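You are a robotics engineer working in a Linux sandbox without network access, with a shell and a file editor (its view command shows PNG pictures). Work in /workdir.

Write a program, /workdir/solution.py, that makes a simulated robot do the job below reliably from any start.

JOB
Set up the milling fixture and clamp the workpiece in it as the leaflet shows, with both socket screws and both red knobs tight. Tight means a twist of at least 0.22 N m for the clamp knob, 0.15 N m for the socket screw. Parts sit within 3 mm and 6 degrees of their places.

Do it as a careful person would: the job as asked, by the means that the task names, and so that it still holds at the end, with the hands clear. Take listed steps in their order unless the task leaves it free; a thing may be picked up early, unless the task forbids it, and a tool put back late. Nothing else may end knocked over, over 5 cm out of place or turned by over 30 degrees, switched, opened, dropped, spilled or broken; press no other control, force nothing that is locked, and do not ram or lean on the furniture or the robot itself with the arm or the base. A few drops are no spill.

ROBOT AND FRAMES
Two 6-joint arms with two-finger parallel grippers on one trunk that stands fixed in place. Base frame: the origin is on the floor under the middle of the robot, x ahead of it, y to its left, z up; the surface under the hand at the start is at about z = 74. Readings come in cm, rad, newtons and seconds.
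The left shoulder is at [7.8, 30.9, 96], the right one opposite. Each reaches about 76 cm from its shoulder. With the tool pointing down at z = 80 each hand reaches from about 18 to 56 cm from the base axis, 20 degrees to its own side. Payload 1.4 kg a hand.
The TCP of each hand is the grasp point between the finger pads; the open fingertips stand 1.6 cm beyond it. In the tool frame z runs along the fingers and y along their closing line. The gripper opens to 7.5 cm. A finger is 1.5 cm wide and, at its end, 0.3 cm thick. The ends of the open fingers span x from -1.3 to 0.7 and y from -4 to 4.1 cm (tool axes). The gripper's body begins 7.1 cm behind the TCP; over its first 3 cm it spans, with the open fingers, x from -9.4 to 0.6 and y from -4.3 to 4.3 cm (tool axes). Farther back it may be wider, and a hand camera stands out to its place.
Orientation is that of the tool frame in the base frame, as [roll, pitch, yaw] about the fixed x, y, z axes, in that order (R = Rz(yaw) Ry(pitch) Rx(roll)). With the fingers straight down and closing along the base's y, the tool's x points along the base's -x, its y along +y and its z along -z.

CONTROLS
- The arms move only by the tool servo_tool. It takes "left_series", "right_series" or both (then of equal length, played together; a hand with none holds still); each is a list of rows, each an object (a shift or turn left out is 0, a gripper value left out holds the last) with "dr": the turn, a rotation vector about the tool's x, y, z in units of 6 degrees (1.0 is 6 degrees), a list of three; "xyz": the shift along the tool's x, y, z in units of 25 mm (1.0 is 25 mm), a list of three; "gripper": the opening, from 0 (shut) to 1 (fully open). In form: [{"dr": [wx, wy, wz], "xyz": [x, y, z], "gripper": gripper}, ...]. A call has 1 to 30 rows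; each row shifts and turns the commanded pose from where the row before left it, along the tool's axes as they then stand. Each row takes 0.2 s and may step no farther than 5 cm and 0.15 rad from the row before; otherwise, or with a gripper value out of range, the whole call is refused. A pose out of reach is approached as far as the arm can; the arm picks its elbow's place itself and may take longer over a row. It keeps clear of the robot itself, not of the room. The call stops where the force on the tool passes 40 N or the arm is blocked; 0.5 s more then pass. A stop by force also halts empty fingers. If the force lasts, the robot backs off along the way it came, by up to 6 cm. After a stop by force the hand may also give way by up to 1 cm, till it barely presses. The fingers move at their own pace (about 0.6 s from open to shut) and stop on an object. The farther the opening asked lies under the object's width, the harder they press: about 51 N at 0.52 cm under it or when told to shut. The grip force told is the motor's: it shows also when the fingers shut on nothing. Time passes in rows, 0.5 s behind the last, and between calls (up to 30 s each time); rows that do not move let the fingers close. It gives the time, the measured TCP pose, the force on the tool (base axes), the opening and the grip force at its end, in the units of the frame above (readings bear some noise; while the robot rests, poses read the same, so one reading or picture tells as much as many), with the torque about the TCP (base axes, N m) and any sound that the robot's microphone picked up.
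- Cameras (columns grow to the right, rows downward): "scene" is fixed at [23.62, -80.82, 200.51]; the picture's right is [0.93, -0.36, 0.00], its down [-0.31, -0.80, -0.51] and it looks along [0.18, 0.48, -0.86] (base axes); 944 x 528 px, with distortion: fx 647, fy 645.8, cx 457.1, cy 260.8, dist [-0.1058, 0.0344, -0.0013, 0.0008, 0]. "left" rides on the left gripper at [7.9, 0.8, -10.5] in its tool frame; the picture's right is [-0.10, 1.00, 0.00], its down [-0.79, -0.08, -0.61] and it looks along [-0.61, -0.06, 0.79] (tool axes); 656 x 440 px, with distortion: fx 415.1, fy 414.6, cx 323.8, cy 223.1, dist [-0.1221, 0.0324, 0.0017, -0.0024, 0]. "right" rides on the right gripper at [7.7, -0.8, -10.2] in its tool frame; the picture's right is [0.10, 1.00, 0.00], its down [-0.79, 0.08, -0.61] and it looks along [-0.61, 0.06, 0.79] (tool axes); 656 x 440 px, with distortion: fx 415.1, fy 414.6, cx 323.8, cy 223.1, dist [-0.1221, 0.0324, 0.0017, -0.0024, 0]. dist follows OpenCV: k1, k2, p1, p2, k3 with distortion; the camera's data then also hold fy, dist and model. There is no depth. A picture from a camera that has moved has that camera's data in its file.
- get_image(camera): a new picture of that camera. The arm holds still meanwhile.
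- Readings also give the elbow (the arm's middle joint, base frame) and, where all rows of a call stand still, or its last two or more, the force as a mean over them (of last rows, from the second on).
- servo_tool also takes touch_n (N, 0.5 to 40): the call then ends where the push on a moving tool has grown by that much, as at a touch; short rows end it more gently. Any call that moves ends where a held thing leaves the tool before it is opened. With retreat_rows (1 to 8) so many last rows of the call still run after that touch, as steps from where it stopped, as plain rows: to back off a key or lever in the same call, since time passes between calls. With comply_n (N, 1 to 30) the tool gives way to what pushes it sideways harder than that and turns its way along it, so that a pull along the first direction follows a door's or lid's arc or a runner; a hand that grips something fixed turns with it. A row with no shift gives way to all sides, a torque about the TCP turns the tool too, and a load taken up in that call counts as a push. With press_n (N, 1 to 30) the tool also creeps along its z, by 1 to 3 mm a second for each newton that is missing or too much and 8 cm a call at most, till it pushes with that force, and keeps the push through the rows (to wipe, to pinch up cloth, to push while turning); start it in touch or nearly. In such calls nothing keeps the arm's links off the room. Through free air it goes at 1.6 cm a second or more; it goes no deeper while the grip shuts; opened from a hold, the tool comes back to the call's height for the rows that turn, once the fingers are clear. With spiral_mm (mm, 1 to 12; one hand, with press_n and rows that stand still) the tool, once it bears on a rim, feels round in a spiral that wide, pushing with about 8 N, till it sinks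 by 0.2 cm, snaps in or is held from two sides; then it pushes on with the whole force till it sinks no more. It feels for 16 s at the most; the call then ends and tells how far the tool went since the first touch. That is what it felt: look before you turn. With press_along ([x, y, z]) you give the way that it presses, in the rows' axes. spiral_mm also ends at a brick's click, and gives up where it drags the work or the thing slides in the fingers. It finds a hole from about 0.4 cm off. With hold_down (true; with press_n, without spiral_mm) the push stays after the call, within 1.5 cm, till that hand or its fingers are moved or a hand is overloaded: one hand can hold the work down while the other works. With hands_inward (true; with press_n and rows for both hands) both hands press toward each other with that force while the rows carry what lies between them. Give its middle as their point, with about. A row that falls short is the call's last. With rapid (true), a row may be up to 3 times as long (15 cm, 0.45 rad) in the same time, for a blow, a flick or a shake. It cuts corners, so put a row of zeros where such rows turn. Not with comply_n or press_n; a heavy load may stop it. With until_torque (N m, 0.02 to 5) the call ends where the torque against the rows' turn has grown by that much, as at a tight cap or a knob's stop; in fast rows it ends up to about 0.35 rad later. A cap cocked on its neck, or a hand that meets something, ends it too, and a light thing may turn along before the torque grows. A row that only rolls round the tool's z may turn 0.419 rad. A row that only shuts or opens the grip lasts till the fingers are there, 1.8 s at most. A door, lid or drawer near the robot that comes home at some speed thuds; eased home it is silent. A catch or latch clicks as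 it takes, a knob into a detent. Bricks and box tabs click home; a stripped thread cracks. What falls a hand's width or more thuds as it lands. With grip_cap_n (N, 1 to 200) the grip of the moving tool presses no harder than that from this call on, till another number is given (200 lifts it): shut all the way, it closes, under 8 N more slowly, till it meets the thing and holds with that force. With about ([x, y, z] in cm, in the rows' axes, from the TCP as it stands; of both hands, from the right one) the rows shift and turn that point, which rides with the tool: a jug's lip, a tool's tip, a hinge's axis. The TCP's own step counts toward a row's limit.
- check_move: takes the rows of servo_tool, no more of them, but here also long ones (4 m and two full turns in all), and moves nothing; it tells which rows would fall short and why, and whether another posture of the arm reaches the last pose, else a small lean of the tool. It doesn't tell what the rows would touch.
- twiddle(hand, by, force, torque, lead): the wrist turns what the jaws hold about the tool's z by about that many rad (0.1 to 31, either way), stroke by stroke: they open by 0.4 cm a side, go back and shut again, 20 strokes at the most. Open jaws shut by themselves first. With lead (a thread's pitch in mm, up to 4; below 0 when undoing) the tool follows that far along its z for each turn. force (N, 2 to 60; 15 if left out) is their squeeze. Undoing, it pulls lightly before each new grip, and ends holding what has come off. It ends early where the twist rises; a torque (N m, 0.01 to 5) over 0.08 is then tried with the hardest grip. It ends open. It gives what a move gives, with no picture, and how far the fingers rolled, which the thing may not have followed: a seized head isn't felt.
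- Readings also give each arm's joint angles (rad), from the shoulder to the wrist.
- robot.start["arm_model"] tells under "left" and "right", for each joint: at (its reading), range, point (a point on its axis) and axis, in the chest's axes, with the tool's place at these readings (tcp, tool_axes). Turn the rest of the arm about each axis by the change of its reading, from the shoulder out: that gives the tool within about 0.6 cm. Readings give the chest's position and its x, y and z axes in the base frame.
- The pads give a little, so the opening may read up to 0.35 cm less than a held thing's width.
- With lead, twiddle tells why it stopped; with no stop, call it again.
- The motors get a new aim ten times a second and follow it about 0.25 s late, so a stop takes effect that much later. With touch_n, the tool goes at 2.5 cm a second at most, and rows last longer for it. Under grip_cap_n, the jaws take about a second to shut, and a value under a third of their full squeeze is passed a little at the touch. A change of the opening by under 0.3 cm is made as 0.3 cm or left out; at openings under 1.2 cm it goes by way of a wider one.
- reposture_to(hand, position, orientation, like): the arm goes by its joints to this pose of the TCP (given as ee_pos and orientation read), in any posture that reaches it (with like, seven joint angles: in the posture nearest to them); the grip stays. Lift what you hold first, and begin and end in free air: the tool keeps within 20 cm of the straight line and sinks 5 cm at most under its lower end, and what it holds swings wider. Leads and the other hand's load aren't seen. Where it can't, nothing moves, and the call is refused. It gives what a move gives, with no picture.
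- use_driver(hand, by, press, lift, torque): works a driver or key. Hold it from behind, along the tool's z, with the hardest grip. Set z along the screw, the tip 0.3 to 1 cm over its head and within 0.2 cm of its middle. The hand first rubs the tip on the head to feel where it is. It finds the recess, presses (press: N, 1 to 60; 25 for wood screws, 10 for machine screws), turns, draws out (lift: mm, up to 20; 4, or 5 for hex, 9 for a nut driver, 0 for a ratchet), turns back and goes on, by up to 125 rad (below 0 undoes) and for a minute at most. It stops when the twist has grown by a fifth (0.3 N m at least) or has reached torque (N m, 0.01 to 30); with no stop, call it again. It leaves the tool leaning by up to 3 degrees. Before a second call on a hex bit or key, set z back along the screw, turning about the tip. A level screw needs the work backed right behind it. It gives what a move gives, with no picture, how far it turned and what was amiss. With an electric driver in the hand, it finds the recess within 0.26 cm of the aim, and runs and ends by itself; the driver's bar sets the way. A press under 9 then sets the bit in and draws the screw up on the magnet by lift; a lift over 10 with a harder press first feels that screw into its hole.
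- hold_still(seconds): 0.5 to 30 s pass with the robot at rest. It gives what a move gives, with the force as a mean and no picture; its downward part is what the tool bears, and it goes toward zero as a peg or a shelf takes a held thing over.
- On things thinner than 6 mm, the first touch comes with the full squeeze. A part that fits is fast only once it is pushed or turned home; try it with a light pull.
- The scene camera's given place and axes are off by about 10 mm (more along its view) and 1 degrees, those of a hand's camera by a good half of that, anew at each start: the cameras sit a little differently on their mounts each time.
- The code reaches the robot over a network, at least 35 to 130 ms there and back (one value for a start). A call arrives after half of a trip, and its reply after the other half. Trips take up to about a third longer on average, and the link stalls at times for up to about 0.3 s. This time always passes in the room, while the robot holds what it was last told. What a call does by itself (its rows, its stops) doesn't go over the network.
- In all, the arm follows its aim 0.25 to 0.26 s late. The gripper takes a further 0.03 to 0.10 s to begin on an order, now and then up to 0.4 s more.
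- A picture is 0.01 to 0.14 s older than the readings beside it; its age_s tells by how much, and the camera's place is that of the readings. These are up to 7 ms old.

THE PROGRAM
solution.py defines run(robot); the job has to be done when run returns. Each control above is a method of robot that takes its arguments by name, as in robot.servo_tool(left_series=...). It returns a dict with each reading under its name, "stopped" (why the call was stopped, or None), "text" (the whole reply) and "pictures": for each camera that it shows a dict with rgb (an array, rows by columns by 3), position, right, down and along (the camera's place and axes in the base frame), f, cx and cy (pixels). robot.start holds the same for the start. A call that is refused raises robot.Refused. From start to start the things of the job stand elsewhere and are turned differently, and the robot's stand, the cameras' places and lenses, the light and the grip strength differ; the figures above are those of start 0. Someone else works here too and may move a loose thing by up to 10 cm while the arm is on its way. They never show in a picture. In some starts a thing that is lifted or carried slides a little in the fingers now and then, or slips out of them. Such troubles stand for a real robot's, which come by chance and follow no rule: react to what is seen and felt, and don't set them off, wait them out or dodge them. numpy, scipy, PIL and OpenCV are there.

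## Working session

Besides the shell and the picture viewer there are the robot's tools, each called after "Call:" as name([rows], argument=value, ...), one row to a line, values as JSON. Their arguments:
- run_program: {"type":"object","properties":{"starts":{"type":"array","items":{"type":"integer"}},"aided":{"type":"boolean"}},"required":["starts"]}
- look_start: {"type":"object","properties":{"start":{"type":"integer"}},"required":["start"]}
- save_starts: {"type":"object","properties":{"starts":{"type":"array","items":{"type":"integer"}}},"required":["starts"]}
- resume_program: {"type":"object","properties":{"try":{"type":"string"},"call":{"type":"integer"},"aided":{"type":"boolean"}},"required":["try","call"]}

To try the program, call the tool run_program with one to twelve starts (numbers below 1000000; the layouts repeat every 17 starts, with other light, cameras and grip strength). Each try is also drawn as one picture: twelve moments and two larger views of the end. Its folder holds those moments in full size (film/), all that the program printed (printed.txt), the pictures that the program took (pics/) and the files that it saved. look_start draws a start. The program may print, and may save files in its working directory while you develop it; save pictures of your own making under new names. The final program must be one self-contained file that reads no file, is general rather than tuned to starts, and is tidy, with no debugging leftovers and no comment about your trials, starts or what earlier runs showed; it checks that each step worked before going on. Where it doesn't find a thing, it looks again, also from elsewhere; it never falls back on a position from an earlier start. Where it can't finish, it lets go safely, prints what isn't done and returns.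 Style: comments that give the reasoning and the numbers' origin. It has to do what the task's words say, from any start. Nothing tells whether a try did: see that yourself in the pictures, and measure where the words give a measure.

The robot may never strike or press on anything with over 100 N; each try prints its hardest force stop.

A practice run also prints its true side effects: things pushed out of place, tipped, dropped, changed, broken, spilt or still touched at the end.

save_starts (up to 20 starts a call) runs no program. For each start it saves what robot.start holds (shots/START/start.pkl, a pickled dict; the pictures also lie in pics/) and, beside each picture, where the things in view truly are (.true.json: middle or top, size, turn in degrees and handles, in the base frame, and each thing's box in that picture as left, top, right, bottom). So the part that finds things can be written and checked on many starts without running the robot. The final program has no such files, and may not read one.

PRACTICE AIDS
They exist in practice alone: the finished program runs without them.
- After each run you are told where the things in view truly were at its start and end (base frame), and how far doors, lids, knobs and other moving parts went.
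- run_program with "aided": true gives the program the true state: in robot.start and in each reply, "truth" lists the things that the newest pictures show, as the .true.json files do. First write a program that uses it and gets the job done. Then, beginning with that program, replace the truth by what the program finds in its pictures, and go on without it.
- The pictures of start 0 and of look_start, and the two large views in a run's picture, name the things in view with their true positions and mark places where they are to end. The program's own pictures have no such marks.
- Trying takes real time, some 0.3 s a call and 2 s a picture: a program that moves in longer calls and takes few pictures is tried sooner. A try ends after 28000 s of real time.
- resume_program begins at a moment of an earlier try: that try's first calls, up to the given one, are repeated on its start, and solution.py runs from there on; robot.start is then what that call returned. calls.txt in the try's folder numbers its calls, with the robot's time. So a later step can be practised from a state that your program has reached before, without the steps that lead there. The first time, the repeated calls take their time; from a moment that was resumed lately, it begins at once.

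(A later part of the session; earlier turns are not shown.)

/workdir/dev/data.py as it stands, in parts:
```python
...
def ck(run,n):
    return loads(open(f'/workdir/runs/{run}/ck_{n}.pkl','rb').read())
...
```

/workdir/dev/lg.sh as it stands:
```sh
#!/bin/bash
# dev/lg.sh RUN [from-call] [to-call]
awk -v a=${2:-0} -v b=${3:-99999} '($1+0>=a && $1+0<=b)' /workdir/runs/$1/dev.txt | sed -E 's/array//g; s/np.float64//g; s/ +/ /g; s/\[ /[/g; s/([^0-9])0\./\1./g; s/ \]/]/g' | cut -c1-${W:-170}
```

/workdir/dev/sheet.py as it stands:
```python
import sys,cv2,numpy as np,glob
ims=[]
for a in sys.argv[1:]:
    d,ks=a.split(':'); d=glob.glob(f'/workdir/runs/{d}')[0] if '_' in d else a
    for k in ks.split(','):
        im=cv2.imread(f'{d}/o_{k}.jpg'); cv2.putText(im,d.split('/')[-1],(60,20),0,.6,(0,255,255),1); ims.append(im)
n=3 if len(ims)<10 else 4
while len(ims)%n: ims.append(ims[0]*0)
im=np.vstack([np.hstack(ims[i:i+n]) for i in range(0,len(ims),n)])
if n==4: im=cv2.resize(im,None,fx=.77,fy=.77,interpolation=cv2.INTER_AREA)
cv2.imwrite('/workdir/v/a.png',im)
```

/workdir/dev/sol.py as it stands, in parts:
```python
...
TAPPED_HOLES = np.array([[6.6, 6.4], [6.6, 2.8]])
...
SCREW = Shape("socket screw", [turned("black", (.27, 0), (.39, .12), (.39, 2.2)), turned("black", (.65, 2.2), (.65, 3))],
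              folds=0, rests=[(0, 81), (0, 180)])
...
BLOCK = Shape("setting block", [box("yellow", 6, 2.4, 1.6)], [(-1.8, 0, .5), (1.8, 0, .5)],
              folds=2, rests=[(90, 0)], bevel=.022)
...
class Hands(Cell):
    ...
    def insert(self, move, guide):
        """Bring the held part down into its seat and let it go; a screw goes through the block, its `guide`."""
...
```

Call:
run_program(starts=[83,84,85,86,87,88,94,97,99], aided=true)

```text
start 83: the program ran to its end; ended at 2718 s after 1477 calls; force stops 0; side effects: none; picture: runs/046_start83/film.png
truly, at the start (base frame, cm): rest button middle [25.6, 9.9, 75.2], turned 80.0 degrees; rest button middle [30.4, 12.7, 75.2], turned 22.0 degrees; shoulder pin middle [62.1, 1.7, 75.9], turned 14.0 degrees; shoulder pin middle [49.6, 33.3, 75.9], turned -89.0 degrees; heel post middle [36.5, 47.5, 76.1], turned -119.0 degrees; heel post middle [50.5, 39.8, 76.1], turned -32.0 degrees; tooling ball middle [58.0, 0.5, 76.1], turned -88.0 degrees; aluminum workpiece middle [50.4, 23.4, 74.9], turned -116.0 degrees; strap clamp middle [34.7, -21.8, 74.6], turned 107.0 degrees; thick washer middle [40.1, -36.8, 74.4], turned -79.0 degrees; strap clamp middle [27.5, -3.2, 74.6], turned 150.0 degrees; thick washer middle [38.7, -49.1, 74.4], turned -43.0 degrees; setting block middle [62.5, -20.8, 74.8], turned 89.0 degrees; clamp knob middle [33.1, -31.1, 75.2], turned -118.0 degrees; clamp knob middle [27.7, -19.7, 75.2], turned 75.0 degrees; socket screw middle [27.7, -10.9, 74.5], turned 147.0 degrees
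truly, at the end (base frame, cm): shoulder pin middle [43.2, 3.8, 76.7], turned 180.0 degrees; tooling ball middle [48.3, -5.8, 76.9], turned -104.0 degrees; aluminum workpiece middle [41.7, 0.0, 78.1], turned 90.0 degrees; strap clamp middle [41.7, -8.0, 79.6], turned -90.0 degrees; strap clamp middle [41.7, 8.1, 79.6], turned 90.0 degrees; thick washer middle [41.7, 7.8, 80.6], turned 89.0 degrees; setting block middle [48.3, 4.6, 76.8], turned 90.0 degrees; clamp knob middle [41.7, -7.8, 82.2], turned -144.0 degrees; clamp knob middle [41.7, 7.8, 82.2], turned 75.0 degrees; socket screw middle [48.3, 6.4, 76.9], turned 21.0 degrees; socket screw middle [48.3, 2.8, 76.9], turned -52.0 degrees; plug block middle [35.0, 30.0, 75.0], turned -90.0 degrees; yellow hex key middle [52.0, -35.0, 79.5], turned 0.0 degrees
The fixture is set up and the workpiece is clamped.

start 84: the program ran to its end; ended at 2858 s after 1630 calls; force stops 0; side effects: none; picture: runs/046_start84/film.png
truly, at the start (base frame, cm): rest button middle [38.7, 14.2, 75.2], turned 123.0 degrees; rest button middle [51.5, 36.0, 75.2], turned 13.0 degrees; shoulder pin middle [43.6, 43.1, 75.9], turned -9.0 degrees; shoulder pin middle [32.6, 5.9, 75.9], turned -66.0 degrees; heel post middle [58.5, 40.8, 76.1], turned -123.0 degrees; heel post middle [43.2, 47.7, 76.1], turned 165.0 degrees; tooling ball middle [60.4, -1.7, 76.1], turned 54.0 degrees; aluminum workpiece middle [62.6, 26.3, 74.9], turned 178.0 degrees; strap clamp middle [39.2, -47.3, 74.6], turned 161.0 degrees; thick washer middle [32.5, -14.6, 74.4], turned -131.0 degrees; strap clamp middle [46.4, -19.7, 74.6], turned 179.0 degrees; thick washer middle [66.6, 0.7, 74.4], turned 90.0 degrees;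 setting block middle [33.0, -2.9, 74.8], turned 70.0 degrees; clamp knob middle [47.0, -31.1, 75.2], turned -136.0 degrees; clamp knob middle [72.8, -26.0, 75.2], turned 21.0 degrees; socket screw middle [46.6, -41.2, 74.5], turned 160.0 degrees
truly, at the end (base frame, cm): shoulder pin middle [48.2, 3.8, 76.7], turned -25.0 degrees; heel post middle [46.7, -10.8, 76.9], turned 180.0 degrees; tooling ball middle [53.3, -5.8, 76.9], turned 54.0 degrees; aluminum workpiece middle [46.7, 0.0, 78.1], turned 90.0 degrees; strap clamp middle [46.6, -8.0, 79.6], turned -90.0 degrees; thick washer middle [46.7, 7.8, 80.6], turned -103.0 degrees; strap clamp middle [46.7, 8.0, 79.6], turned 90.0 degrees; thick washer middle [46.7, -7.8, 80.6], turned 60.0 degrees; setting block middle [53.2, 4.7, 76.8], turned 90.0 degrees; clamp knob middle [46.7, 7.8, 82.2], turned -151.0 degrees; clamp knob middle [46.7, -7.8, 82.2], turned -16.0 degrees; socket screw middle [53.3, 2.8, 76.9], turned -68.0 degrees; socket screw middle [53.3, 6.4, 76.9], turned -175.0 degrees; plug block middle [40.0, 30.0, 75.0], turned -90.0 degrees
The fixture is set up and the workpiece is clamped.

start 85: the program ran to its end; ended at 3108 s after 1826 calls; force stops 0; side effects: none; picture: runs/046_start85/film.png
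truly, at the start (base frame, cm): rest button middle [56.0, 19.0, 75.2], turned -86.0 degrees; rest button middle [43.6, 13.3, 75.2], turned -178.0 degrees; shoulder pin middle [61.1, 23.4, 75.9], turned 106.0 degrees; shoulder pin middle [54.6, 13.0, 75.9], turned 173.0 degrees; heel post middle [32.3, 36.0, 76.1], turned 127.0 degrees; heel post middle [37.0, 10.3, 76.1], turned -26.0 degrees; tooling ball middle [62.5, 30.4, 76.1], turned -54.0 degrees; aluminum workpiece middle [62.9, 9.9, 74.9], turned -131.0 degrees; strap clamp middle [31.6, -9.9, 74.6], turned 115.0 degrees; thick washer middle [56.5, -53.5, 74.4], turned 152.0 degrees; strap clamp middle [34.8, -43.7, 74.6], turned 113.0 degrees; thick washer middle [65.0, -24.8, 74.4], turned -133.0 degrees; setting block middle [46.4, -30.0, 74.8], turned 67.0 degrees; clamp knob middle [36.5, -22.0, 75.2], turned 49.0 degrees; clamp knob middle [44.1, -41.9, 75.2], turned -138.0 degrees; socket screw middle [37.9, -29.4, 74.5], turned -153.0 degrees
truly, at the end (base frame, cm): shoulder pin middle [48.2, -1.2, 76.7], turned 129.0 degrees; heel post middle [46.7, 5.8, 76.9], turned -26.0 degrees; tooling ball middle [53.3, -10.8, 76.9], turned -99.0 degrees; aluminum workpiece middle [46.7, -5.0, 78.1], turned 90.0 degrees; strap clamp middle [46.8, 3.0, 79.6], turned 90.0 degrees; thick washer middle [46.7, 2.8, 80.6], turned -132.0 degrees; strap clamp middle [46.6, -13.1, 79.6], turned -90.0 degrees; thick washer middle [46.6, -12.8, 80.6], turned -119.0 degrees; setting block middle [53.3, -0.5, 76.8], turned 90.0 degrees; clamp knob middle [46.7, -12.8, 82.2], turned -26.0 degrees; clamp knob middle [46.7, 2.8, 82.2], turned -135.0 degrees; socket screw middle [53.3, 1.4, 76.9], turned -121.0 degrees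; socket screw middle [53.3, -2.2, 76.9], turned -121.0 degrees; yellow hex key middle [55.2, -42.8, 79.5], turned 2.0 degrees
The fixture is set up and the workpiece is clamped.

start 86: the program ran to its end; ended at 3218 s after 1799 calls; force stops 0; side effects: none; picture: runs/046_start86/film.png
truly, at the start (base frame, cm): rest button middle [48.1, 43.6, 75.2], turned 163.0 degrees; rest button middle [50.8, 52.1, 75.2], turned -52.0 degrees; shoulder pin middle [59.6, 23.9, 75.9], turned -45.0 degrees; shoulder pin middle [36.4, 21.4, 75.9], turned -6.0 degrees; heel post middle [53.1, 33.4, 76.1], turned -62.0 degrees; heel post middle [32.5, 18.8, 76.1], turned 40.0 degrees; tooling ball middle [59.8, 10.3, 76.1], turned -5.0 degrees; aluminum workpiece middle [68.4, 36.7, 74.9], turned -128.0 degrees; strap clamp middle [35.1, 0.0, 74.6], turned -11.0 degrees; thick washer middle [47.4, -29.9, 74.4], turned -118.0 degrees; strap clamp middle [41.4, -13.0, 74.6], turned 136.0 degrees; thick washer middle [47.0, -36.1, 74.4], turned -166.0 degrees; setting block middle [39.5, 9.6, 74.8], turned -101.0 degrees; clamp knob middle [31.3, -29.1, 75.2], turned -1.0 degrees; clamp knob middle [36.8, -23.2, 75.2], turned 19.0 degrees; socket screw middle [68.0, -35.8, 74.5], turned -28.0 degrees
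truly, at the end (base frame, cm): shoulder pin middle [48.2, 8.8, 76.7], turned -112.0 degrees; tooling ball middle [53.3, -0.8, 76.9], turned -4.0 degrees; aluminum workpiece middle [46.7, 5.0, 78.1], turned 90.0 degrees; strap clamp middle [46.7, -3.0, 79.6], turned -90.0 degrees; thick washer middle [46.7, 12.8, 80.6], turned -30.0 degrees; strap clamp middle [46.8, 13.0, 79.6], turned 90.0 degrees; setting block middle [53.4, 9.7, 76.8], turned -89.0 degrees; clamp knob middle [46.7, -2.8, 82.2], turned 105.0 degrees; clamp knob middle [46.7, 12.8, 82.2], turned -32.0 degrees; socket screw middle [53.3, 7.8, 76.9], turned 131.0 degrees; socket screw middle [53.3, 11.4, 76.9], turned -6.0 degrees; plug block middle [36.5, 36.6, 75.0], turned -107.0 degrees
The fixture is set up and the workpiece is clamped.

start 87: the program ran to its end; ended at 2553 s after 1327 calls; force stops 0; side effects: none; picture: runs/046_start87/film.png
truly, at the start (base frame, cm): rest button middle [44.9, 10.5, 75.2], turned 15.0 degrees; rest button middle [49.3, 12.2, 75.2], turned 18.0 degrees; shoulder pin middle [27.0, -6.5, 75.9], turned 65.0 degrees; shoulder pin middle [52.5, 3.0, 75.9], turned 97.0 degrees; heel post middle [58.2, 0.6, 76.1], turned 33.0 degrees; heel post middle [44.4, 5.2, 76.1], turned -66.0 degrees; tooling ball middle [42.6, 20.0, 76.1], turned -49.0 degrees; aluminum workpiece middle [55.3, 25.3, 74.9], turned -112.0 degrees; strap clamp middle [29.7, -23.7, 74.6], turned -20.0 degrees; thick washer middle [48.3, -65.5, 74.4], turned 173.0 degrees; strap clamp middle [27.1, -46.3, 74.6], turned -66.0 degrees; thick washer middle [34.8, -48.2, 74.4], turned 97.0 degrees; setting block middle [55.4, -7.1, 74.8], turned 59.0 degrees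; clamp knob middle [48.1, -58.8, 75.2], turned -27.0 degrees; clamp knob middle [66.3, -30.7, 75.2], turned -147.0 degrees; socket screw middle [54.9, -19.3, 74.5], turned -41.0 degrees
truly, at the end (base frame, cm): shoulder pin middle [43.2, -11.2, 76.7], turned 7.0 degrees; shoulder pin middle [40.2, -18.8, 76.7], turned 23.0 degrees; heel post middle [41.7, -25.8, 76.9], turned 78.0 degrees; tooling ball middle [48.3, -20.8, 76.9], turned -48.0 degrees; aluminum workpiece middle [41.7, -15.0, 78.1], turned 90.0 degrees; strap clamp middle [41.7, -23.0, 79.6], turned -91.0 degrees; strap clamp middle [41.7, -7.0, 79.6], turned 90.0 degrees; thick washer middle [41.7, -7.2, 80.6], turned -172.0 degrees; setting block middle [48.2, -10.5, 76.8], turned 90.0 degrees; clamp knob middle [41.7, -7.2, 82.2], turned 110.0 degrees; clamp knob middle [41.7, -22.8, 82.2], turned -83.0 degrees; socket screw middle [48.3, -12.2, 76.9], turned -62.0 degrees; socket screw middle [48.3, -8.6, 76.9], turned -176.0 degrees; yellow hex key middle [42.0, -50.4, 79.5], turned 2.0 degrees; key block middle [41.8, -45.4, 75.5], turned -88.0 degrees
The fixture is set up and the workpiece is clamped.

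start 88: the program ran to its end; ended at 3613 s after 2072 calls; force stops 0; side effects: none; picture: runs/046_start88/film.png
truly, at the start (base frame, cm): rest button middle [56.8, 4.3, 75.8], turned -13.0 degrees; rest button middle [35.6, 21.2, 75.2], turned 28.0 degrees; shoulder pin middle [38.3, 7.1, 75.9], turned -81.0 degrees; shoulder pin middle [36.4, 2.6, 75.9], turned 80.0 degrees; heel post middle [60.3, 21.4, 76.1], turned -115.0 degrees; heel post middle [67.1, -11.4, 76.1], turned 176.0 degrees; tooling ball middle [52.9, 23.8, 76.1], turned 130.0 degrees; aluminum workpiece middle [73.6, 2.3, 74.9], turned 88.0 degrees; strap clamp middle [55.0, -38.4, 74.6], turned 92.0 degrees; thick washer middle [41.1, -25.8, 74.4], turned 74.0 degrees; strap clamp middle [69.8, -24.9, 74.6], turned 150.0 degrees; thick washer middle [37.6, -52.1, 74.4], turned -111.0 degrees; setting block middle [43.5, -49.4, 74.8], turned -93.0 degrees; clamp knob middle [37.6, -40.8, 75.2], turned 124.0 degrees; clamp knob middle [50.2, -52.7, 75.2], turned 35.0 degrees; socket screw middle [56.8, -30.0, 74.5], turned 126.0 degrees
truly, at the end (base frame, cm): shoulder pin middle [53.2, -6.2, 76.7], turned 67.0 degrees; heel post middle [51.7, 0.8, 76.9], turned 169.0 degrees; heel post middle [51.7, -20.8, 76.9], turned 175.0 degrees; tooling ball middle [58.3, -15.8, 76.9], turned -40.0 degrees; aluminum workpiece middle [51.7, -10.0, 78.1], turned 90.0 degrees; strap clamp middle [51.8, -2.0, 79.6], turned 90.0 degrees; thick washer middle [51.6, -17.8, 80.6], turned 28.0 degrees; strap clamp middle [51.7, -18.0, 79.6], turned -90.0 degrees; thick washer middle [51.7, -2.2, 80.6], turned -98.0 degrees; setting block middle [58.4, -5.3, 76.8], turned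 -91.0 degrees; clamp knob middle [51.7, -17.8, 82.2], turned 146.0 degrees; clamp knob middle [51.7, -2.2, 82.2], turned 40.0 degrees; socket screw middle [58.3, -7.2, 76.9], turned -158.0 degrees; socket screw middle [58.3, -3.6, 76.9], turned -148.0 degrees
The fixture is set up and the workpiece is clamped.

start 94: the program ran to its end; ended at 3747 s after 2167 calls; force stops 0; side effects: none; picture: runs/046_start94/film.png
truly, at the start (base frame, cm): rest button middle [44.1, 15.7, 75.2], turned -60.0 degrees; rest button middle [36.7, 0.1, 75.2], turned -71.0 degrees; shoulder pin middle [55.7, 22.1, 75.9], turned 135.0 degrees; shoulder pin middle [61.6, 10.7, 75.9], turned -131.0 degrees; heel post middle [37.0, 24.0, 76.1], turned 145.0 degrees; heel post middle [35.3, 30.4, 76.1], turned 138.0 degrees; tooling ball middle [35.8, 34.4, 76.1], turned -30.0 degrees; aluminum workpiece middle [66.5, 20.6, 74.9], turned 118.0 degrees; strap clamp middle [42.7, -20.5, 74.6], turned 158.0 degrees; thick washer middle [68.7, -11.8, 74.4], turned -102.0 degrees; strap clamp middle [38.2, 6.6, 74.6], turned -154.0 degrees; thick washer middle [49.2, -32.6, 74.4], turned -120.0 degrees; setting block middle [51.8, -20.1, 74.8], turned 166.0 degrees; clamp knob middle [36.4, -50.3, 75.2], turned 159.0 degrees; clamp knob middle [42.3, -11.7, 75.2], turned 87.0 degrees; socket screw middle [55.6, -53.5, 74.5], turned -103.0 degrees
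truly, at the end (base frame, cm): shoulder pin middle [53.2, 3.8, 76.7], turned 89.0 degrees; heel post middle [51.7, 10.8, 76.9], turned 128.0 degrees; tooling ball middle [58.3, -5.8, 76.9], turned 164.0 degrees; aluminum workpiece middle [51.7, 0.0, 78.1], turned 90.0 degrees; strap clamp middle [51.7, -8.0, 79.6], turned -91.0 degrees; thick washer middle [51.6, -7.8, 80.6], turned -88.0 degrees; strap clamp middle [51.6, 8.0, 79.6], turned 90.0 degrees; thick washer middle [51.7, 7.8, 80.6], turned -76.0 degrees; setting block middle [58.3, 4.5, 76.8], turned 87.0 degrees; clamp knob middle [51.7, -7.8, 82.2], turned -161.0 degrees; clamp knob middle [51.7, 7.8, 82.2], turned 104.0 degrees; socket screw middle [58.3, 6.4, 76.9], turned 60.0 degrees; socket screw middle [58.3, 2.8, 76.9], turned -174.0 degrees; plug block middle [45.0, 30.0, 75.0], turned -90.0 degrees
The fixture is set up and the workpiece is clamped.

start 97: the program ran to its end; ended at 2540 s after 1451 calls; force stops 0; side effects: none; picture: runs/046_start97/film.png
truly, at the start (base frame, cm): rest button middle [37.7, 4.6, 75.2], turned 160.0 degrees; rest button middle [52.5, 7.6, 74.8], turned -33.0 degrees; shoulder pin middle [35.8, 8.0, 75.9], turned -180.0 degrees; shoulder pin middle [43.1, -10.4, 75.9], turned -14.0 degrees; heel post middle [52.9, 11.4, 76.1], turned 94.0 degrees; heel post middle [37.4, 24.8, 76.1], turned 36.0 degrees; tooling ball middle [62.9, 17.5, 76.1], turned -143.0 degrees; aluminum workpiece middle [78.4, 12.0, 74.9], turned 80.0 degrees; strap clamp middle [39.9, -42.3, 74.6], turned 20.0 degrees; thick washer middle [48.3, -53.7, 74.4], turned 51.0 degrees; strap clamp middle [55.3, -54.5, 74.6], turned 79.0 degrees; thick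 washer middle [37.3, -6.3, 74.4], turned -15.0 degrees; setting block middle [46.7, -31.7, 74.8], turned -35.0 degrees; clamp knob middle [48.0, -38.7, 75.2], turned 44.0 degrees; clamp knob middle [68.0, -23.5, 75.2], turned 145.0 degrees; socket screw middle [56.2, -28.6, 74.5], turned 83.0 degrees
truly, at the end (base frame, cm): rest button middle [37.7, 4.6, 75.2], turned 160.0 degrees; rest button middle [52.5, 7.6, 74.8], turned -33.0 degrees; shoulder pin middle [35.8, 8.0, 75.9], turned -180.0 degrees; shoulder pin middle [43.1, -10.4, 75.9], turned -14.0 degrees; heel post middle [52.9, 11.4, 76.1], turned 94.0 degrees; heel post middle [37.4, 24.8, 76.1], turned 36.0 degrees; tooling ball middle [62.9, 17.5, 76.1], turned -143.0 degrees; aluminum workpiece middle [78.4, 12.0, 74.9], turned 80.0 degrees; strap clamp middle [39.9, -42.3, 74.6], turned 20.0 degrees; thick washer middle [48.3, -53.7, 74.4], turned 51.0 degrees; strap clamp middle [55.3, -54.5, 74.6], turned 79.0 degrees; thick washer middle [37.3, -6.3, 74.4], turned -15.0 degrees; setting block middle [58.3, -5.3, 76.8], turned -93.0 degrees; clamp knob middle [48.0, -38.7, 75.2], turned 44.0 degrees; clamp knob middle [68.0, -23.5, 75.2], turned 145.0 degrees; socket screw middle [58.3, -3.6, 77.4], turned -159.0 degrees
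Giving up: the socket screw is not found
Not done: tighten the socket screw, fit the socket screw, fit the shoulder pin, fit the shoulder pin, fit the rest button, fit the rest button, fit the tooling ball, fit the heel post, fit the heel post, fit the workpiece, fit the strap clamp, fit the strap clamp, fit the washer, fit the washer, fit the clamp knob, fit the clamp knob

start 99: the program ran to its end; ended at 3314 s after 1948 calls; force stops 0; side effects: none; picture: runs/046_start99/film.png
truly, at the start (base frame, cm): rest button middle [55.7, 19.4, 75.2], turned -25.0 degrees; rest button middle [40.8, 3.4, 75.2], turned 159.0 degrees; shoulder pin middle [36.8, 4.9, 75.9], turned 180.0 degrees; shoulder pin middle [72.2, -3.0, 75.9], turned -116.0 degrees; heel post middle [42.3, -11.5, 76.1], turned -60.0 degrees; heel post middle [66.9, 23.2, 76.1], turned 36.0 degrees; tooling ball middle [67.0, -8.9, 76.1], turned 107.0 degrees; aluminum workpiece middle [58.7, 13.2, 74.9], turned -172.0 degrees; strap clamp middle [42.8, -34.8, 74.6], turned -88.0 degrees; thick washer middle [36.5, -57.3, 74.4], turned -139.0 degrees; strap clamp middle [54.2, -58.8, 74.6], turned 29.0 degrees; thick washer middle [37.6, -15.8, 74.4], turned -159.0 degrees; setting block middle [42.5, -24.1, 74.8], turned -96.0 degrees; clamp knob middle [46.1, -49.8, 75.2], turned -90.0 degrees; clamp knob middle [54.7, -48.1, 75.2], turned -116.0 degrees; socket screw middle [50.7, -37.4, 74.5], turned -79.0 degrees
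truly, at the end (base frame, cm): rest button middle [50.2, -6.2, 76.0], turned 129.0 degrees; shoulder pin middle [53.2, -6.2, 76.7], turned 169.0 degrees; heel post middle [51.7, 0.8, 76.9], turned -105.0 degrees; heel post middle [51.7, -20.8, 76.9], turned 66.0 degrees; tooling ball middle [58.3, -15.8, 76.9], turned 108.0 degrees; aluminum workpiece middle [51.7, -10.0, 78.1], turned 90.0 degrees; strap clamp middle [51.7, -1.9, 79.6], turned 90.0 degrees; thick washer middle [51.7, -2.2, 80.6], turned -20.0 degrees; strap clamp middle [51.7, -17.9, 79.6], turned -91.0 degrees; thick washer middle [51.7, -17.8, 80.6], turned -116.0 degrees; setting block middle [58.4, -5.4, 76.8], turned -88.0 degrees; clamp knob middle [51.7, -2.2, 82.2], turned -32.0 degrees; clamp knob middle [51.7, -17.8, 82.2], turned -145.0 degrees; socket screw middle [58.3, -3.6, 76.9], turned -117.0 degrees; socket screw middle [58.3, -7.2, 76.9], turned -132.0 degrees
The fixture is set up and the workpiece is clamped.
```

```bash
cd /workdir; W=150 dev/lg.sh 046_start97 | awk '$1>=200' | grep -vE ' poise | hand | stair |  pressed' | head -150
```

```text
 205 382 laid [-.31 -.02 -.12 -.02 .02 .]
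 215 400 sight socket screw right cost 6.2 r0 lean 39 q [.76 .76 .48] off [-.05 .19 -.03] ERR[.14 .07 .06] y21 t82 #9
 222 411 grip miss [-.17 .19 .09] opening 1.15
 242 444 probe [-.03 .06 1.62] [.1 .1 1.1] S[-.2 .1 1.6]t3 B[.1 .1 -.]y0t0
 264 472 probe [-.03 .11 1.57] [-.7 -.1 .6] S[-.1 .2 1.5]t4 B[-. .1 -.]y0t0
 273 484 probe [-.03 -.11 1.7] [-1.6 -1.4 2.3] S[-.1 . 1.6]t4 B[.2 . -.]y4t0
 288 503 probe [.34 .22 1.69] [-1.2 -.8 2.8] S[.3 .3 1.6]t3 B[.2 . -.]y4t0
 299 518 probe [-.27 -.08 1.76] [-.2 -.1 1.8] S[-.2 . 1.6]t4 B[.2 . -.]y4t0
 300 520 TROUBLE the socket screw won't go in
 308 536 laid [-.24 -.14 .04 -.01 . -.]
 315 549 block .91 [.05 -.1] 1.00 ERR[-.16 -.09 .17] y-86 t0 #18
 321 562 sight socket screw right cost 6.2 r0 lean 39 q [.76 .76 .48] off [-.03 -.04 -.02] ERR[.13 .02 .08] y22 t82 #19
 327 572 grip miss [-.1 .15 .19] opening 1.15
 343 599 probe [-.04 .01 1.56] [-1.3 . 2.7] S[-.3 . 1.6]t2 B[.2 . -.]y4t0
 358 618 probe [-.05 -.02 1.37] [.3 -.3 .8] S[-.2 . 1.3]t1 B[.1 . -.]y5t0
 377 643 let go S[-. . -.1]t0 B[.1 . -.]y5t0
 379 645 check .63 [-. -.] .00 ERR[-. -. -.] y-156 t0 #24
 382 650 block .90 [.05 .02] 1.00 ERR[-.06 .02 .13] y-85 t0 #25
 382 650 == ck 382 socket screw
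 387 678 sight socket screw right slide 28.4 lean 58 q [.75 .75 .18] off [.6 -.37 -.05] ERR[12.46 -46.42 -2.85] y-156 t0 #26
 393 688 pressed [.02 .11 .4] [-.7 .4 .1]
 394 695 slid [-10.25 -10.25 .] [-10.3 -10.31 -.08] [3.1 -2.7 -1.3] want [10.02 -49.29] -.00
 398 700 sight socket screw right slide 28.4 lean 58 q [.05 .02 .02] off [4.42 3.35 .93] ERR[6.38 -52.6 -1.87] y-156 t0 #27
 414 724 survey screw:.65[19. -41.]
 421 747 sight socket screw right slide 28.1 lean 61 q [.78 .78 .24] off [.5 -.27 -.04] ERR[12.92 -47.64 -2.84] y-156 t0 #28
 426 763 sight socket screw right slide 28.1 lean 64 q [.81 .81 .28] off [-.05 -.17 .05] ERR[13.11 -47.65 -2.84] y-156 t0 #29
 431 781 sight socket screw right slide 29.0 lean 62 q [.77 .77 .23] off [-.3 -.18 .05] ERR[13.05 -47.66 -2.83] y-156 t0 #30
 437 792 pressed [.14 . .71] [-2. .6 1.1]
 439 799 slid [-10.25 -10.25 .] [-10.27 -10.26 .09] [2.6 -1.7 -1.6] want [11.26 -50.13] -.00
 443 804 sight socket screw right slide 29.0 lean 63 q [.04 .02 .01] off [1.66 3.07 .98] ERR[5.11 -54.3 -1.9] y-156 t0 #31
 462 831 survey screw:.63[18.7 -42.6]
 468 848 sight socket screw right slide 25.5 lean 62 q [.75 .75 .19] off [.63 -.11 -.05] ERR[12.75 -49.12 -2.85] y-156 t0 #32
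 473 861 sight socket screw right slide 27.2 lean 62 q [.8 .79 .24] off [.01 -.22 .02] ERR[12.97 -49.13 -2.87] y-156 t0 #33
 477 868 pressed [.01 .04 .27] [-3.4 1. 1.6]
 479 876 slid [-12.56 -7.25 .] [-12.39 -7.48 .27] [3.1 -1.8 -1.3] want [8.5 -48.48] -.00
 483 880 sight socket screw right slide 27.2 lean 62 q [.03 .01 .01] off [-1.93 1.91 .1] ERR[-1.09 -54.01 -2.8] y-156 t0 #34
 499 905 survey screw:.65[17.7 -44.1]
 506 922 sight socket screw right slide 23.5 lean 54 q [.78 .78 .22] off [.72 -.33 -.05] ERR[11.78 -50.78 -2.85] y-156 t0 #35
 511 932 sight socket screw right slide 23.9 lean 55 q [.8 .8 .26] off [-.21 -.21 .03] ERR[11.78 -50.79 -2.87] y-156 t0 #36
 515 940 pressed [-.2 .13 -.11] [-1.5 .4 .8]
 517 947 slid [-12.56 -7.25 .] [-12.21 -7.38 .41] [2.6 -1. -1.6] want [7.55 -50.16] .00
 521 952 sight socket screw right slide 23.9 lean 55 q [.06 .02 .01] off [3.67 1.21 1.] ERR[3.53 -56.37 -1.9] y-156 t0 #37
 537 977 survey screw:.65[16.1 -46.]
 543 991 sight socket screw right slide 21.0 lean 53 q [.74 .74 .19] off [.44 -.29 -.1] ERR[9.93 -52.66 -2.89] y-156 t0 #38
 549 1002 pressed [-.08 .1 .02] [-2.2 1.1 2.]
 551 1010 slid [-13.16 -7.6 .] [-12.91 -7.87 .48] [3.3 -1.8 -1.6] want [4.92 -51.84] .00
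 555 1015 sight socket screw right slide 21.0 lean 54 q [.08 .03 .03] off [4.05 .99 .9] ERR[1.42 -58.39 -1.9] y-156 t0 #39
 575 1048 survey screw:.62[15.3 -47.3]
 580 1058 sight socket screw right slide 20.5 lean 54 q [.74 .74 .2] off [.5 -.27 -.07] ERR[9.19 -53.98 -2.87] y-156 t0 #40
 585 1068 pressed [-.17 -.01 -.02] [-2.4 1.1 .3]
 587 1075 slid [-13.16 -7.6 .] [-13. -7.65 .09] [2.3 -1. -1.1] want [4.12 -53.18] -.00
 591 1080 sight socket screw right slide 20.5 lean 53 q [.05 .03 .01] off [4.86 2.2 .94] ERR[1.43 -58.51 -1.86] y-156 t0 #41
 607 1106 survey screw:.62[13.4 -48.7]
 613 1125 sight socket screw right cost 22.5 r1 lean 47 q [.74 .74 .2] off [.36 -.18 -.09] ERR[7.19 -55.31 -2.88] y-156 t0 #42
 618 1134 grip miss [.17 -.08 .2] opening 2.93
 627 1152 laid [.17 .16 .07 . -.01 .]
 636 1169 sight socket screw right cost 7.0 r0 lean 33 q [.76 .76 .46] off [.12 .02 -.03] ERR[-12.31 -27.23 -2.84] y-156 t0 #44
 642 1178 grip miss [.09 .03 -.03] opening 1.16
 656 1204 probe [.27 -.08 1.52] [-1. -.8 1.8] S[-. 3.6 -.1]t0 B[.1 . -.]y5t0
 664 1214 probe [.27 -.01 1.35] [-.2 .5 .9] S[-. 3.6 -.1]t0 B[-. . -.]y3t0
 677 1231 let go S[-. 3.6 -.1]t0 B[-.8 .1 -.]y-26t0
 679 1233 check .15 [-.02 .54] .00 ERR[-.02 -3.06 -.] y-156 t0 #48
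 683 1240 check .13 [-.3 -.67] .00 ERR[-.3 -4.27 -.] y-156 t0 #49
 686 1245 check .09 [-.07 -.8] .00 ERR[-.07 -4.4 -.] y-156 t0 #50
 703 1270 survey 
 706 1276 block .78 [-.84 .14] 1.00 ERR[-.05 .04 .17] y-116 t0 #51
 706 1276 TROUBLE the setting block doesn't stay in its place
 706 1276 == ck 706 setting block
 711 1291 sight socket screw right fetch lean 37 q [.62 .56 .42] off [-.17 -.01 .11] ERR[-.17 -.01 .11] y-156 t0 #52
 716 1300 grip miss [.15 -.01 .06] opening 1.12
 725 1319 laid [.39 .2 1.23 -.01 -.02 .01]
 736 1340 sight socket screw right fetch lean 36 q [.62 .6 .59] off [1.42 1.43 -1.86] ERR[14.42 24.83 1.04] y3 t81 #54
 741 1350 sight setting block right cost 4.3 r0 lean 42 q [.69 .63 .29] off [-.1 .11 .05] ERR[-.04 -.01 .05] y-116 t0 #55
 746 1359 grip miss [.2 -.01 .01] opening 5.92
 755 1374 probe [.13 -.11 .03] [-1.7 -.1 4.1]
 759 1377 square [.23 -. .03] .18
 764 1384 square [.17 -.02 -.02] .21
 771 1392 square [.03 -.01 .14] .03
 779 1403 check .85 [-.04 -.13] .07 ERR[.06 -.03 .] y-90 t0 #61
 779 1403 == ck 779 socket screw
 785 1448 sight socket screw right cost 6.3 r0 lean 39 q [.75 .75 .51] off [.35 -.76 .04] ERR[.13 .04 .11] y3 t81 #62
 791 1458 grip miss [-.03 .1 .1] opening 1.18
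 806 1484 probe [.1 .02 1.93] [-1.3 -.8 2.5] S[.3 .1 1.6]t16 B[-. -.1 -.]y0t0
 824 1507 probe [-.02 -.13 1.82] [-.5 -.9 2.8] S[.3 . 1.6]t21 B[-. -.1 -.]y0t0
 837 1524 probe [-.19 -.21 1.75] [-2.4 -.7 2.7] S[.1 -.1 1.6]t21 B[-. -.1 -.]y-1t0
 855 1547 probe [.22 -.04 1.71] [-2. -1.4 3.5] S[.6 .1 1.6]t25 B[-. -.1 -.]y-1t0
 861 1556 probe [-.48 -.12 1.71] [-1.2 -.7 3.] S[-.2 .1 1.5]t25 B[-. -.1 -.]y-1t0
 863 1558 TROUBLE the socket screw won't go in
 870 1575 laid [.13 -.3 .74 -.03 -. .01]
 879 1592 block .83 [-.03 -.04] 1.00 ERR[-.04 .05 .14] y-91 t0 #71
 886 1636 sight socket screw right cost 8.2 r0 lean 27 q [.78 .78 .4] off [-.32 -.31 .02] ERR[.1 -.01 .08] y-138 t81 #72
 894 1649 grip miss [.08 -.01 -.04] opening 1.16
 904 1669 probe [.02 -.1 1.61] [-.6 -.5 2.4] S[-.2 -.2 1.6]t1 B[-. -.1 -.]y-1t0
 914 1682 probe [.16 -.08 1.24] [-1.1 -1.4 .9] S[-.1 -.2 1.2]t1 B[-. -.1 -.]y0t0
 926 1696 let go S[-. . -.1]t0 B[-. .1 -.]y-3t0
 928 1698 check .66 [.01 .02] .00 ERR[.01 .02 -.] y-159 t0 #78
 931 1704 block .84 [-.07 .09] 1.00 ERR[-.08 -.02 .11] y-93 t0 #79
 931 1704 == ck 931 socket screw
 948 1760 survey 
1071 1943 survey 
1198 2141 survey 
1324 2334 survey 
1450 2525 survey 
1450 2525 Traceback (most recent call last):
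 File "solution.py", line 2831, in run
 job.work()
 ~~~~~~~~^^
 File "solution.py", line 2800, in work
 self.mount_block()
 ~~~~~~~~~~~~~~~~^^
 File "solution.py", line 2770, in mount_block
 self.fill(seat)
 ~~~~~~~~~^^^^^^
 File "solution.py", line 2745, in fill
 raise Trouble(f"the {seat.shape.name} is " + ("out of reach" if self.loose(seat.shape) else "not found"))
<run_path>.Trouble: the socket screw is not found
1450 2525 == ck 1450 end
99999 CPU 452 rss 449 route:44/290 send:4/656 viewpoints:2/38 match_holes:1/41 solve:1/4 find_leaflet:4/1 LOG:6/187 survey:110/13 checkpoint:0/7 sourc
```

```bash
cd /workdir && grep -E 'TROUBLE|STOPPED' runs/046_*/dev.txt | sed -E 's/runs.046_start//; s/.dev.txt//; s/ +/ /g' | cut -c1-130
```

```text
83: 239 422 TROUBLE the socket screw won't go in
83: 366 619 TROUBLE the hand doesn't settle over its aim
83: 679 1241 STOPPED stopped in row 7 (left hand): the held thing left the tool; the commanded pose is now the measured one
84: 553 929 STOPPED stopped in row 4 (left hand): the held thing left the tool; the commanded pose is now the measured one
85: 246 444 TROUBLE the socket screw is held askew
85: 528 917 STOPPED stopped in row 7 (left hand): the held thing left the tool; the commanded pose is now the measured one
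85: 557 962 STOPPED stopped in row 8 (left hand): the held thing left the tool; the commanded pose is now the measured one
85: 570 981 STOPPED stopped in row 4 (left hand): the held thing left the tool; the commanded pose is now the measured one
85: 584 1002 STOPPED stopped in row 9 (left hand): the held thing left the tool; the commanded pose is now the measured one
85: 601 1025 STOPPED stopped in row 2 (left hand): the held thing left the tool; the commanded pose is now the measured one
85: 614 1043 STOPPED stopped in row 1 (left hand): the held thing left the tool; the commanded pose is now the measured one
85: 629 1066 STOPPED stopped in row 8 (left hand): the held thing left the tool; the commanded pose is now the measured one
85: 645 1091 STOPPED stopped in row 8 (left hand): the held thing left the tool; the commanded pose is now the measured one
85: 913 1505 TROUBLE the socket screw isn't tight
86: 298 514 TROUBLE the setting block doesn't stay in its place
86: 429 760 TROUBLE the socket screw is held askew
86: 538 950 TROUBLE the socket screw won't go in
86: 976 1726 STOPPED stopped in row 7 (left hand): the held thing left the tool; the commanded pose is now the measured one
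88: 818 1384 STOPPED stopped in row 5 (right hand): the held thing left the tool; the commanded pose is now the measured one
88:1016 1700 TROUBLE the arm doesn't reach that far
88:1080 1819 STOPPED stopped in row 14 (left hand): the held thing left the tool; the commanded pose is now the measured one
88:1080 1819 TROUBLE the tooling ball slipped out of the fingers
94: 574 1026 STOPPED stopped in row 9 (left hand): the held thing left the tool; the commanded pose is now the measured one
94: 586 1044 STOPPED stopped in row 9 (left hand): the held thing left the tool; the commanded pose is now the measured one
94: 600 1064 STOPPED stopped in row 9 (left hand): the held thing left the tool; the commanded pose is now the measured one
94: 616 1088 STOPPED stopped in row 9 (left hand): the held thing left the tool; the commanded pose is now the measured one
94: 629 1111 STOPPED stopped in row 9 (left hand): the held thing left the tool; the commanded pose is now the measured one
94: 644 1135 STOPPED stopped in row 1 (left hand): the held thing left the tool; the commanded pose is now the measured one
94: 660 1161 STOPPED stopped in row 9 (left hand): the held thing left the tool; the commanded pose is now the measured one
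94: 661 1162 STOPPED stopped in row 1 (left hand): the held thing left the tool; the commanded pose is now the measured one
94:1067 1835 TROUBLE the tooling ball won't go in
94:1150 1992 STOPPED stopped in row 7 (right hand): the held thing left the tool; the commanded pose is now the measured one
94:1150 1992 TROUBLE the tooling ball slipped out of the fingers
94:1193 2058 TROUBLE the tooling ball is held askew
94:1195 2064 STOPPED stopped in row 22 (right hand): the held thing left the tool; the commanded pose is now the measured one
94:1195 2064 TROUBLE the tooling ball slipped out of the fingers
94:1608 2726 TROUBLE the washer won't go in
97: 300 520 TROUBLE the socket screw won't go in
97: 706 1276 TROUBLE the setting block doesn't stay in its place
97: 863 1558 TROUBLE the socket screw won't go in
```

```bash
cd /workdir; W=170 dev/lg.sh 046_start97 636 706; ls runs/046_start97 | grep -v '^o_\|^v_' | head -30; python3 dev/sheet.py 046_start97:45,46,47,48,49,50,51,52
```

```text
 636 1169 sight socket screw right cost 7.0 r0 lean 33 q [.76 .76 .46] off [.12 .02 -.03] ERR[-12.31 -27.23 -2.84] y-156 t0 #44
 642 1178 grip miss [.09 .03 -.03] opening 1.16
 649 1193 hand .81 [.02 .06 .6] reg 159 .89 [.02 -.08 -.13] at [.17 -.26 1.45] ERR[.2 -3.85 3.15] y-156 t0 #45
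 655 1201 poise 6 [-. -.05] [.1 1.1 .2] 1.88
 656 1204 probe [.27 -.08 1.52] [-1. -.8 1.8] S[-. 3.6 -.1]t0 B[.1 . -.]y5t0
 660 1208 hand .80 [.02 .11 -.44] reg 147 .82 [.02 -.06 .02] at [.03 -.12 1.57] ERR[.07 -3.72 3.27] y-156 t0 #46
 663 1212 poise 3 [.02 -.02] [-. .1 .1] 1.52
 664 1214 probe [.27 -.01 1.35] [-.2 .5 .9] S[-. 3.6 -.1]t0 B[-. . -.]y3t0
 666 1217 stair 1 [.15 -.05 .81] [-1. . 1.3] S[-. 3.6 -.1]t0 B[-. . -.]y1t0
 671 1224 stair 4 [.33 .07 .47] [.2 -.5 .7] S[-. 3.6 -.1]t0 B[.1 .1 -.]y3t0
 673 1226 hand .00 [. . .] reg 131 .67 [-.12 -.06 -.05] at [.11 .12 -1.25] ERR[.12 -3.47 .45] y-156 t0 #47
 677 1231 let go S[-. 3.6 -.1]t0 B[-.8 .1 -.]y-26t0
 679 1233 check .15 [-.02 .54] .00 ERR[-.02 -3.06 -.] y-156 t0 #48
 683 1240 check .13 [-.3 -.67] .00 ERR[-.3 -4.27 -.] y-156 t0 #49
 686 1245 check .09 [-.07 -.8] .00 ERR[-.07 -4.4 -.] y-156 t0 #50
 703 1270 survey 
 706 1276 block .78 [-.84 .14] 1.00 ERR[-.05 .04 .17] y-116 t0 #51
 706 1276 TROUBLE the setting block doesn't stay in its place
 706 1276 == ck 706 setting block
calls.txt
ck_136.pkl
ck_1450.pkl
ck_180.pkl
ck_382.pkl
ck_706.pkl
ck_779.pkl
ck_931.pkl
dev.txt
film
film.png
log.pkl
pics
printed.txt
search_414.pkl
search_462.pkl
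search_499.pkl
search_537.pkl
solution.py
```

View /workdir/v/a.png

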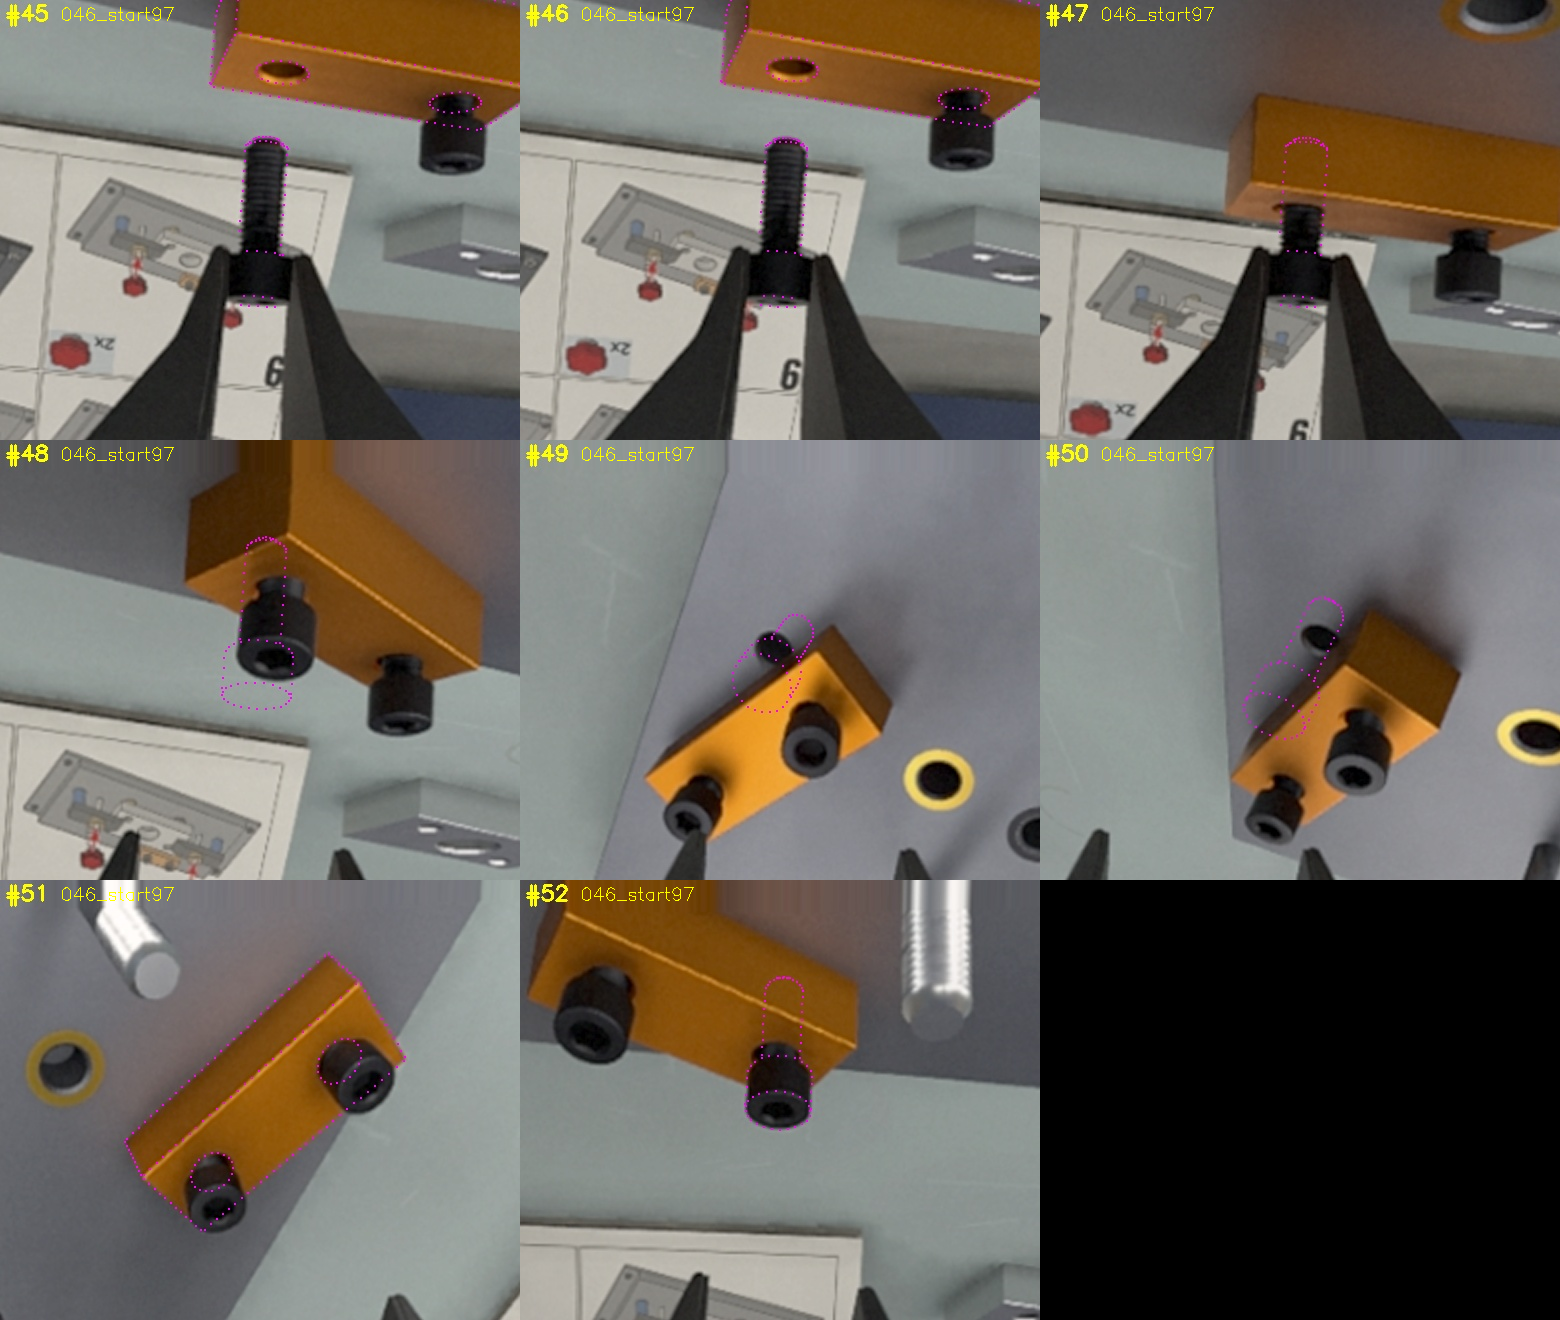

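```bash
cd /workdir && cat dev/tips.py | head -30; python3 dev/tips.py 046_start97 670 678 block | cut -c1-200; sed -n '/def rise/,/def spread/p' dev/src/75_cell.py; cat > /tmp/a.py <<'E'
import sys; sys.path.insert(0,'/workdir/dev')
from data import *
j=ck('046_start97',706)
for t in j.things:
    if t.shape in (BLOCK,SCREW): print(t.shape.name,t.T[:3,3],t.T[:3,0],t.T[:3,2])
print(TAPPED_HOLES,[s.T[:3,3] for s in j.seats[:3]])
E
python3 /tmp/a.py
```

```text
"""python3 dev/tips.py RUN a b [thing]: calibrated tip point, lowest corner, lead per call (whole runs only)"""
from data import *
import glob,re
run,a,b=sys.argv[1],int(sys.argv[2]),int(sys.argv[3]); key=sys.argv[4] if len(sys.argv)>4 else None
st,log=pickle.load(open(f'/workdir/runs/{run}/log.pkl','rb'))
cks=sorted(int(re.findall(r'ck_(\d+)',f)[0]) for f in glob.glob(f'/workdir/runs/{run}/ck_*.pkl'))
c=ck(run,cks[0]); arms={x.side:x for x in c.arms}
total=len(open(f'/workdir/runs/{run}/calls.txt').read().strip().split('\n')); n=total-sum(not isinstance(x[2],str) for x in log)
if n<=0:
    n=0
    for x in c.arms: x.note(st); x.aim=x.reading
for x in c.arms: x.shift=x.shift*0
o=-c.arms[0].stand[:3,:3].T@c.arms[0].stand[:3,3]; o=min((np.r_[x-.3,y,76] for x,y in ORIGIN.values()),key=lambda p:norm(p-o))
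cmd={s:arms[s].chain.tool(arms[s].aim) for s in arms}
for name,k,y in log:
    if isinstance(y,str): continue
    n+=1
    if name=='reposture_to': s=k['hand']; cmd[s]=pose(k['position'],Rotation.from_euler('xyz',k['orientation']).as_matrix())
    elif name=='servo_tool':
        s='left' if 'left_series' in k else 'right'
        for r in k[s+'_series']: cmd[s]=cmd[s]@pose(np.array(r.get('xyz',[0,0,0]))*2.5,rot(np.array(r.get('dr',[0,0,0]))*rad(6)))
    else: continue
    A=arms[s]; A.note(y)
    if y['stopped'] or 'out of reach' in y['text']: cmd[s]=A.chain.tool(A.reading)
    A.aim=A.chain.angles(cmd[s])
    if a<=n<=b:
        T=A.tool(); extra=[l for l in y['text'].split('\n') if not l.startswith(('t:','left_','right_','chest','right joints','left joints','stops so'))]
        print(n,s[0],len(k.get(s+'_series',[])),apply(T,[[0,0,1.3]])[0],'low %.2f'%apply(T,corners((-.7,.7),(-A.opening/2,A.opening/2),[1.6]))[:,2].min(),((A.aim-A.reading)*1e3).round().astype(int),'F',A.force[2],A.opening,
          *[f"{(np.array(t['centre'])-o).round(1)}{t['yaw']:.0f}/{t['tilt']}" for t in y.get('truth',[]) if key and key in t['name']],' '.join(extra)[-110:])
670 r 3 [6.76 2.92 3.72] low 3.00 [  6   4   5 -27  14   5] F 0.3 1.15 [6.7 4.7 0.8]-87/0 
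671 r 6 [6.64 2.88 3.17] low 2.45 [  5  27   6 -10   8   6] F 0.7 1.15 [6.7 4.7 0.8]-87/0 
674 r 3 [6.6  2.89 3.07] low 2.35 [  5   0  11 -15   7   6] F 0.0 1.15 [6.6 4.7 0.8]-87/0 
675 r 1 [6.59 2.91 3.06] low 2.34 [  4   0  11 -14   6   4] F -0.4 1.55 [5.8 4.7 0.8]-116/0 
676 r 1 [6.58 2.92 3.06] low 2.34 [  4   0  10 -14   6   5] F 0.7 3.44 [5.8 4.7 0.8]-116/0 
677 r 7 [6.52 3.06 6.39] low 5.67 [  6 -40 -24  30  15  15] F -1.4 3.44 [5.8 4.7 0.8]-116/0 
    def rise(self, arm, height):
        arm.goal = arm.q
        path = arm.line(shifted(arm.tool(), height * EZ), .6)
        if arm.slack(path).min() < .02:
            path = arm.chain.raised(arm.goal, np.linspace(0, height, 5)[1:])
        arm.follow(path)
        arm.resync()

    def spread(self, arm, opening):
setting block [5.86 4.68 0.  ] [0.44 0.9  0.  ] [0. 0. 1.]
socket screw [ 6.6  6.4 -0.1] [ 1.  0. -0.] [0. 0. 1.]
socket screw [ 6.6  2.8 -0.1] [0.96 0.26 0.  ] [ 0. -0.  1.]
[[6.6 6.4]
 [6.6 2.8]] [array([6.6, 4.6, 0. ]), array([ 6.6,  6.4, -0.6]), array([ 6.6,  2.8, -0.6])]
```

View /workdir/runs/046_start97/o_79.jpg

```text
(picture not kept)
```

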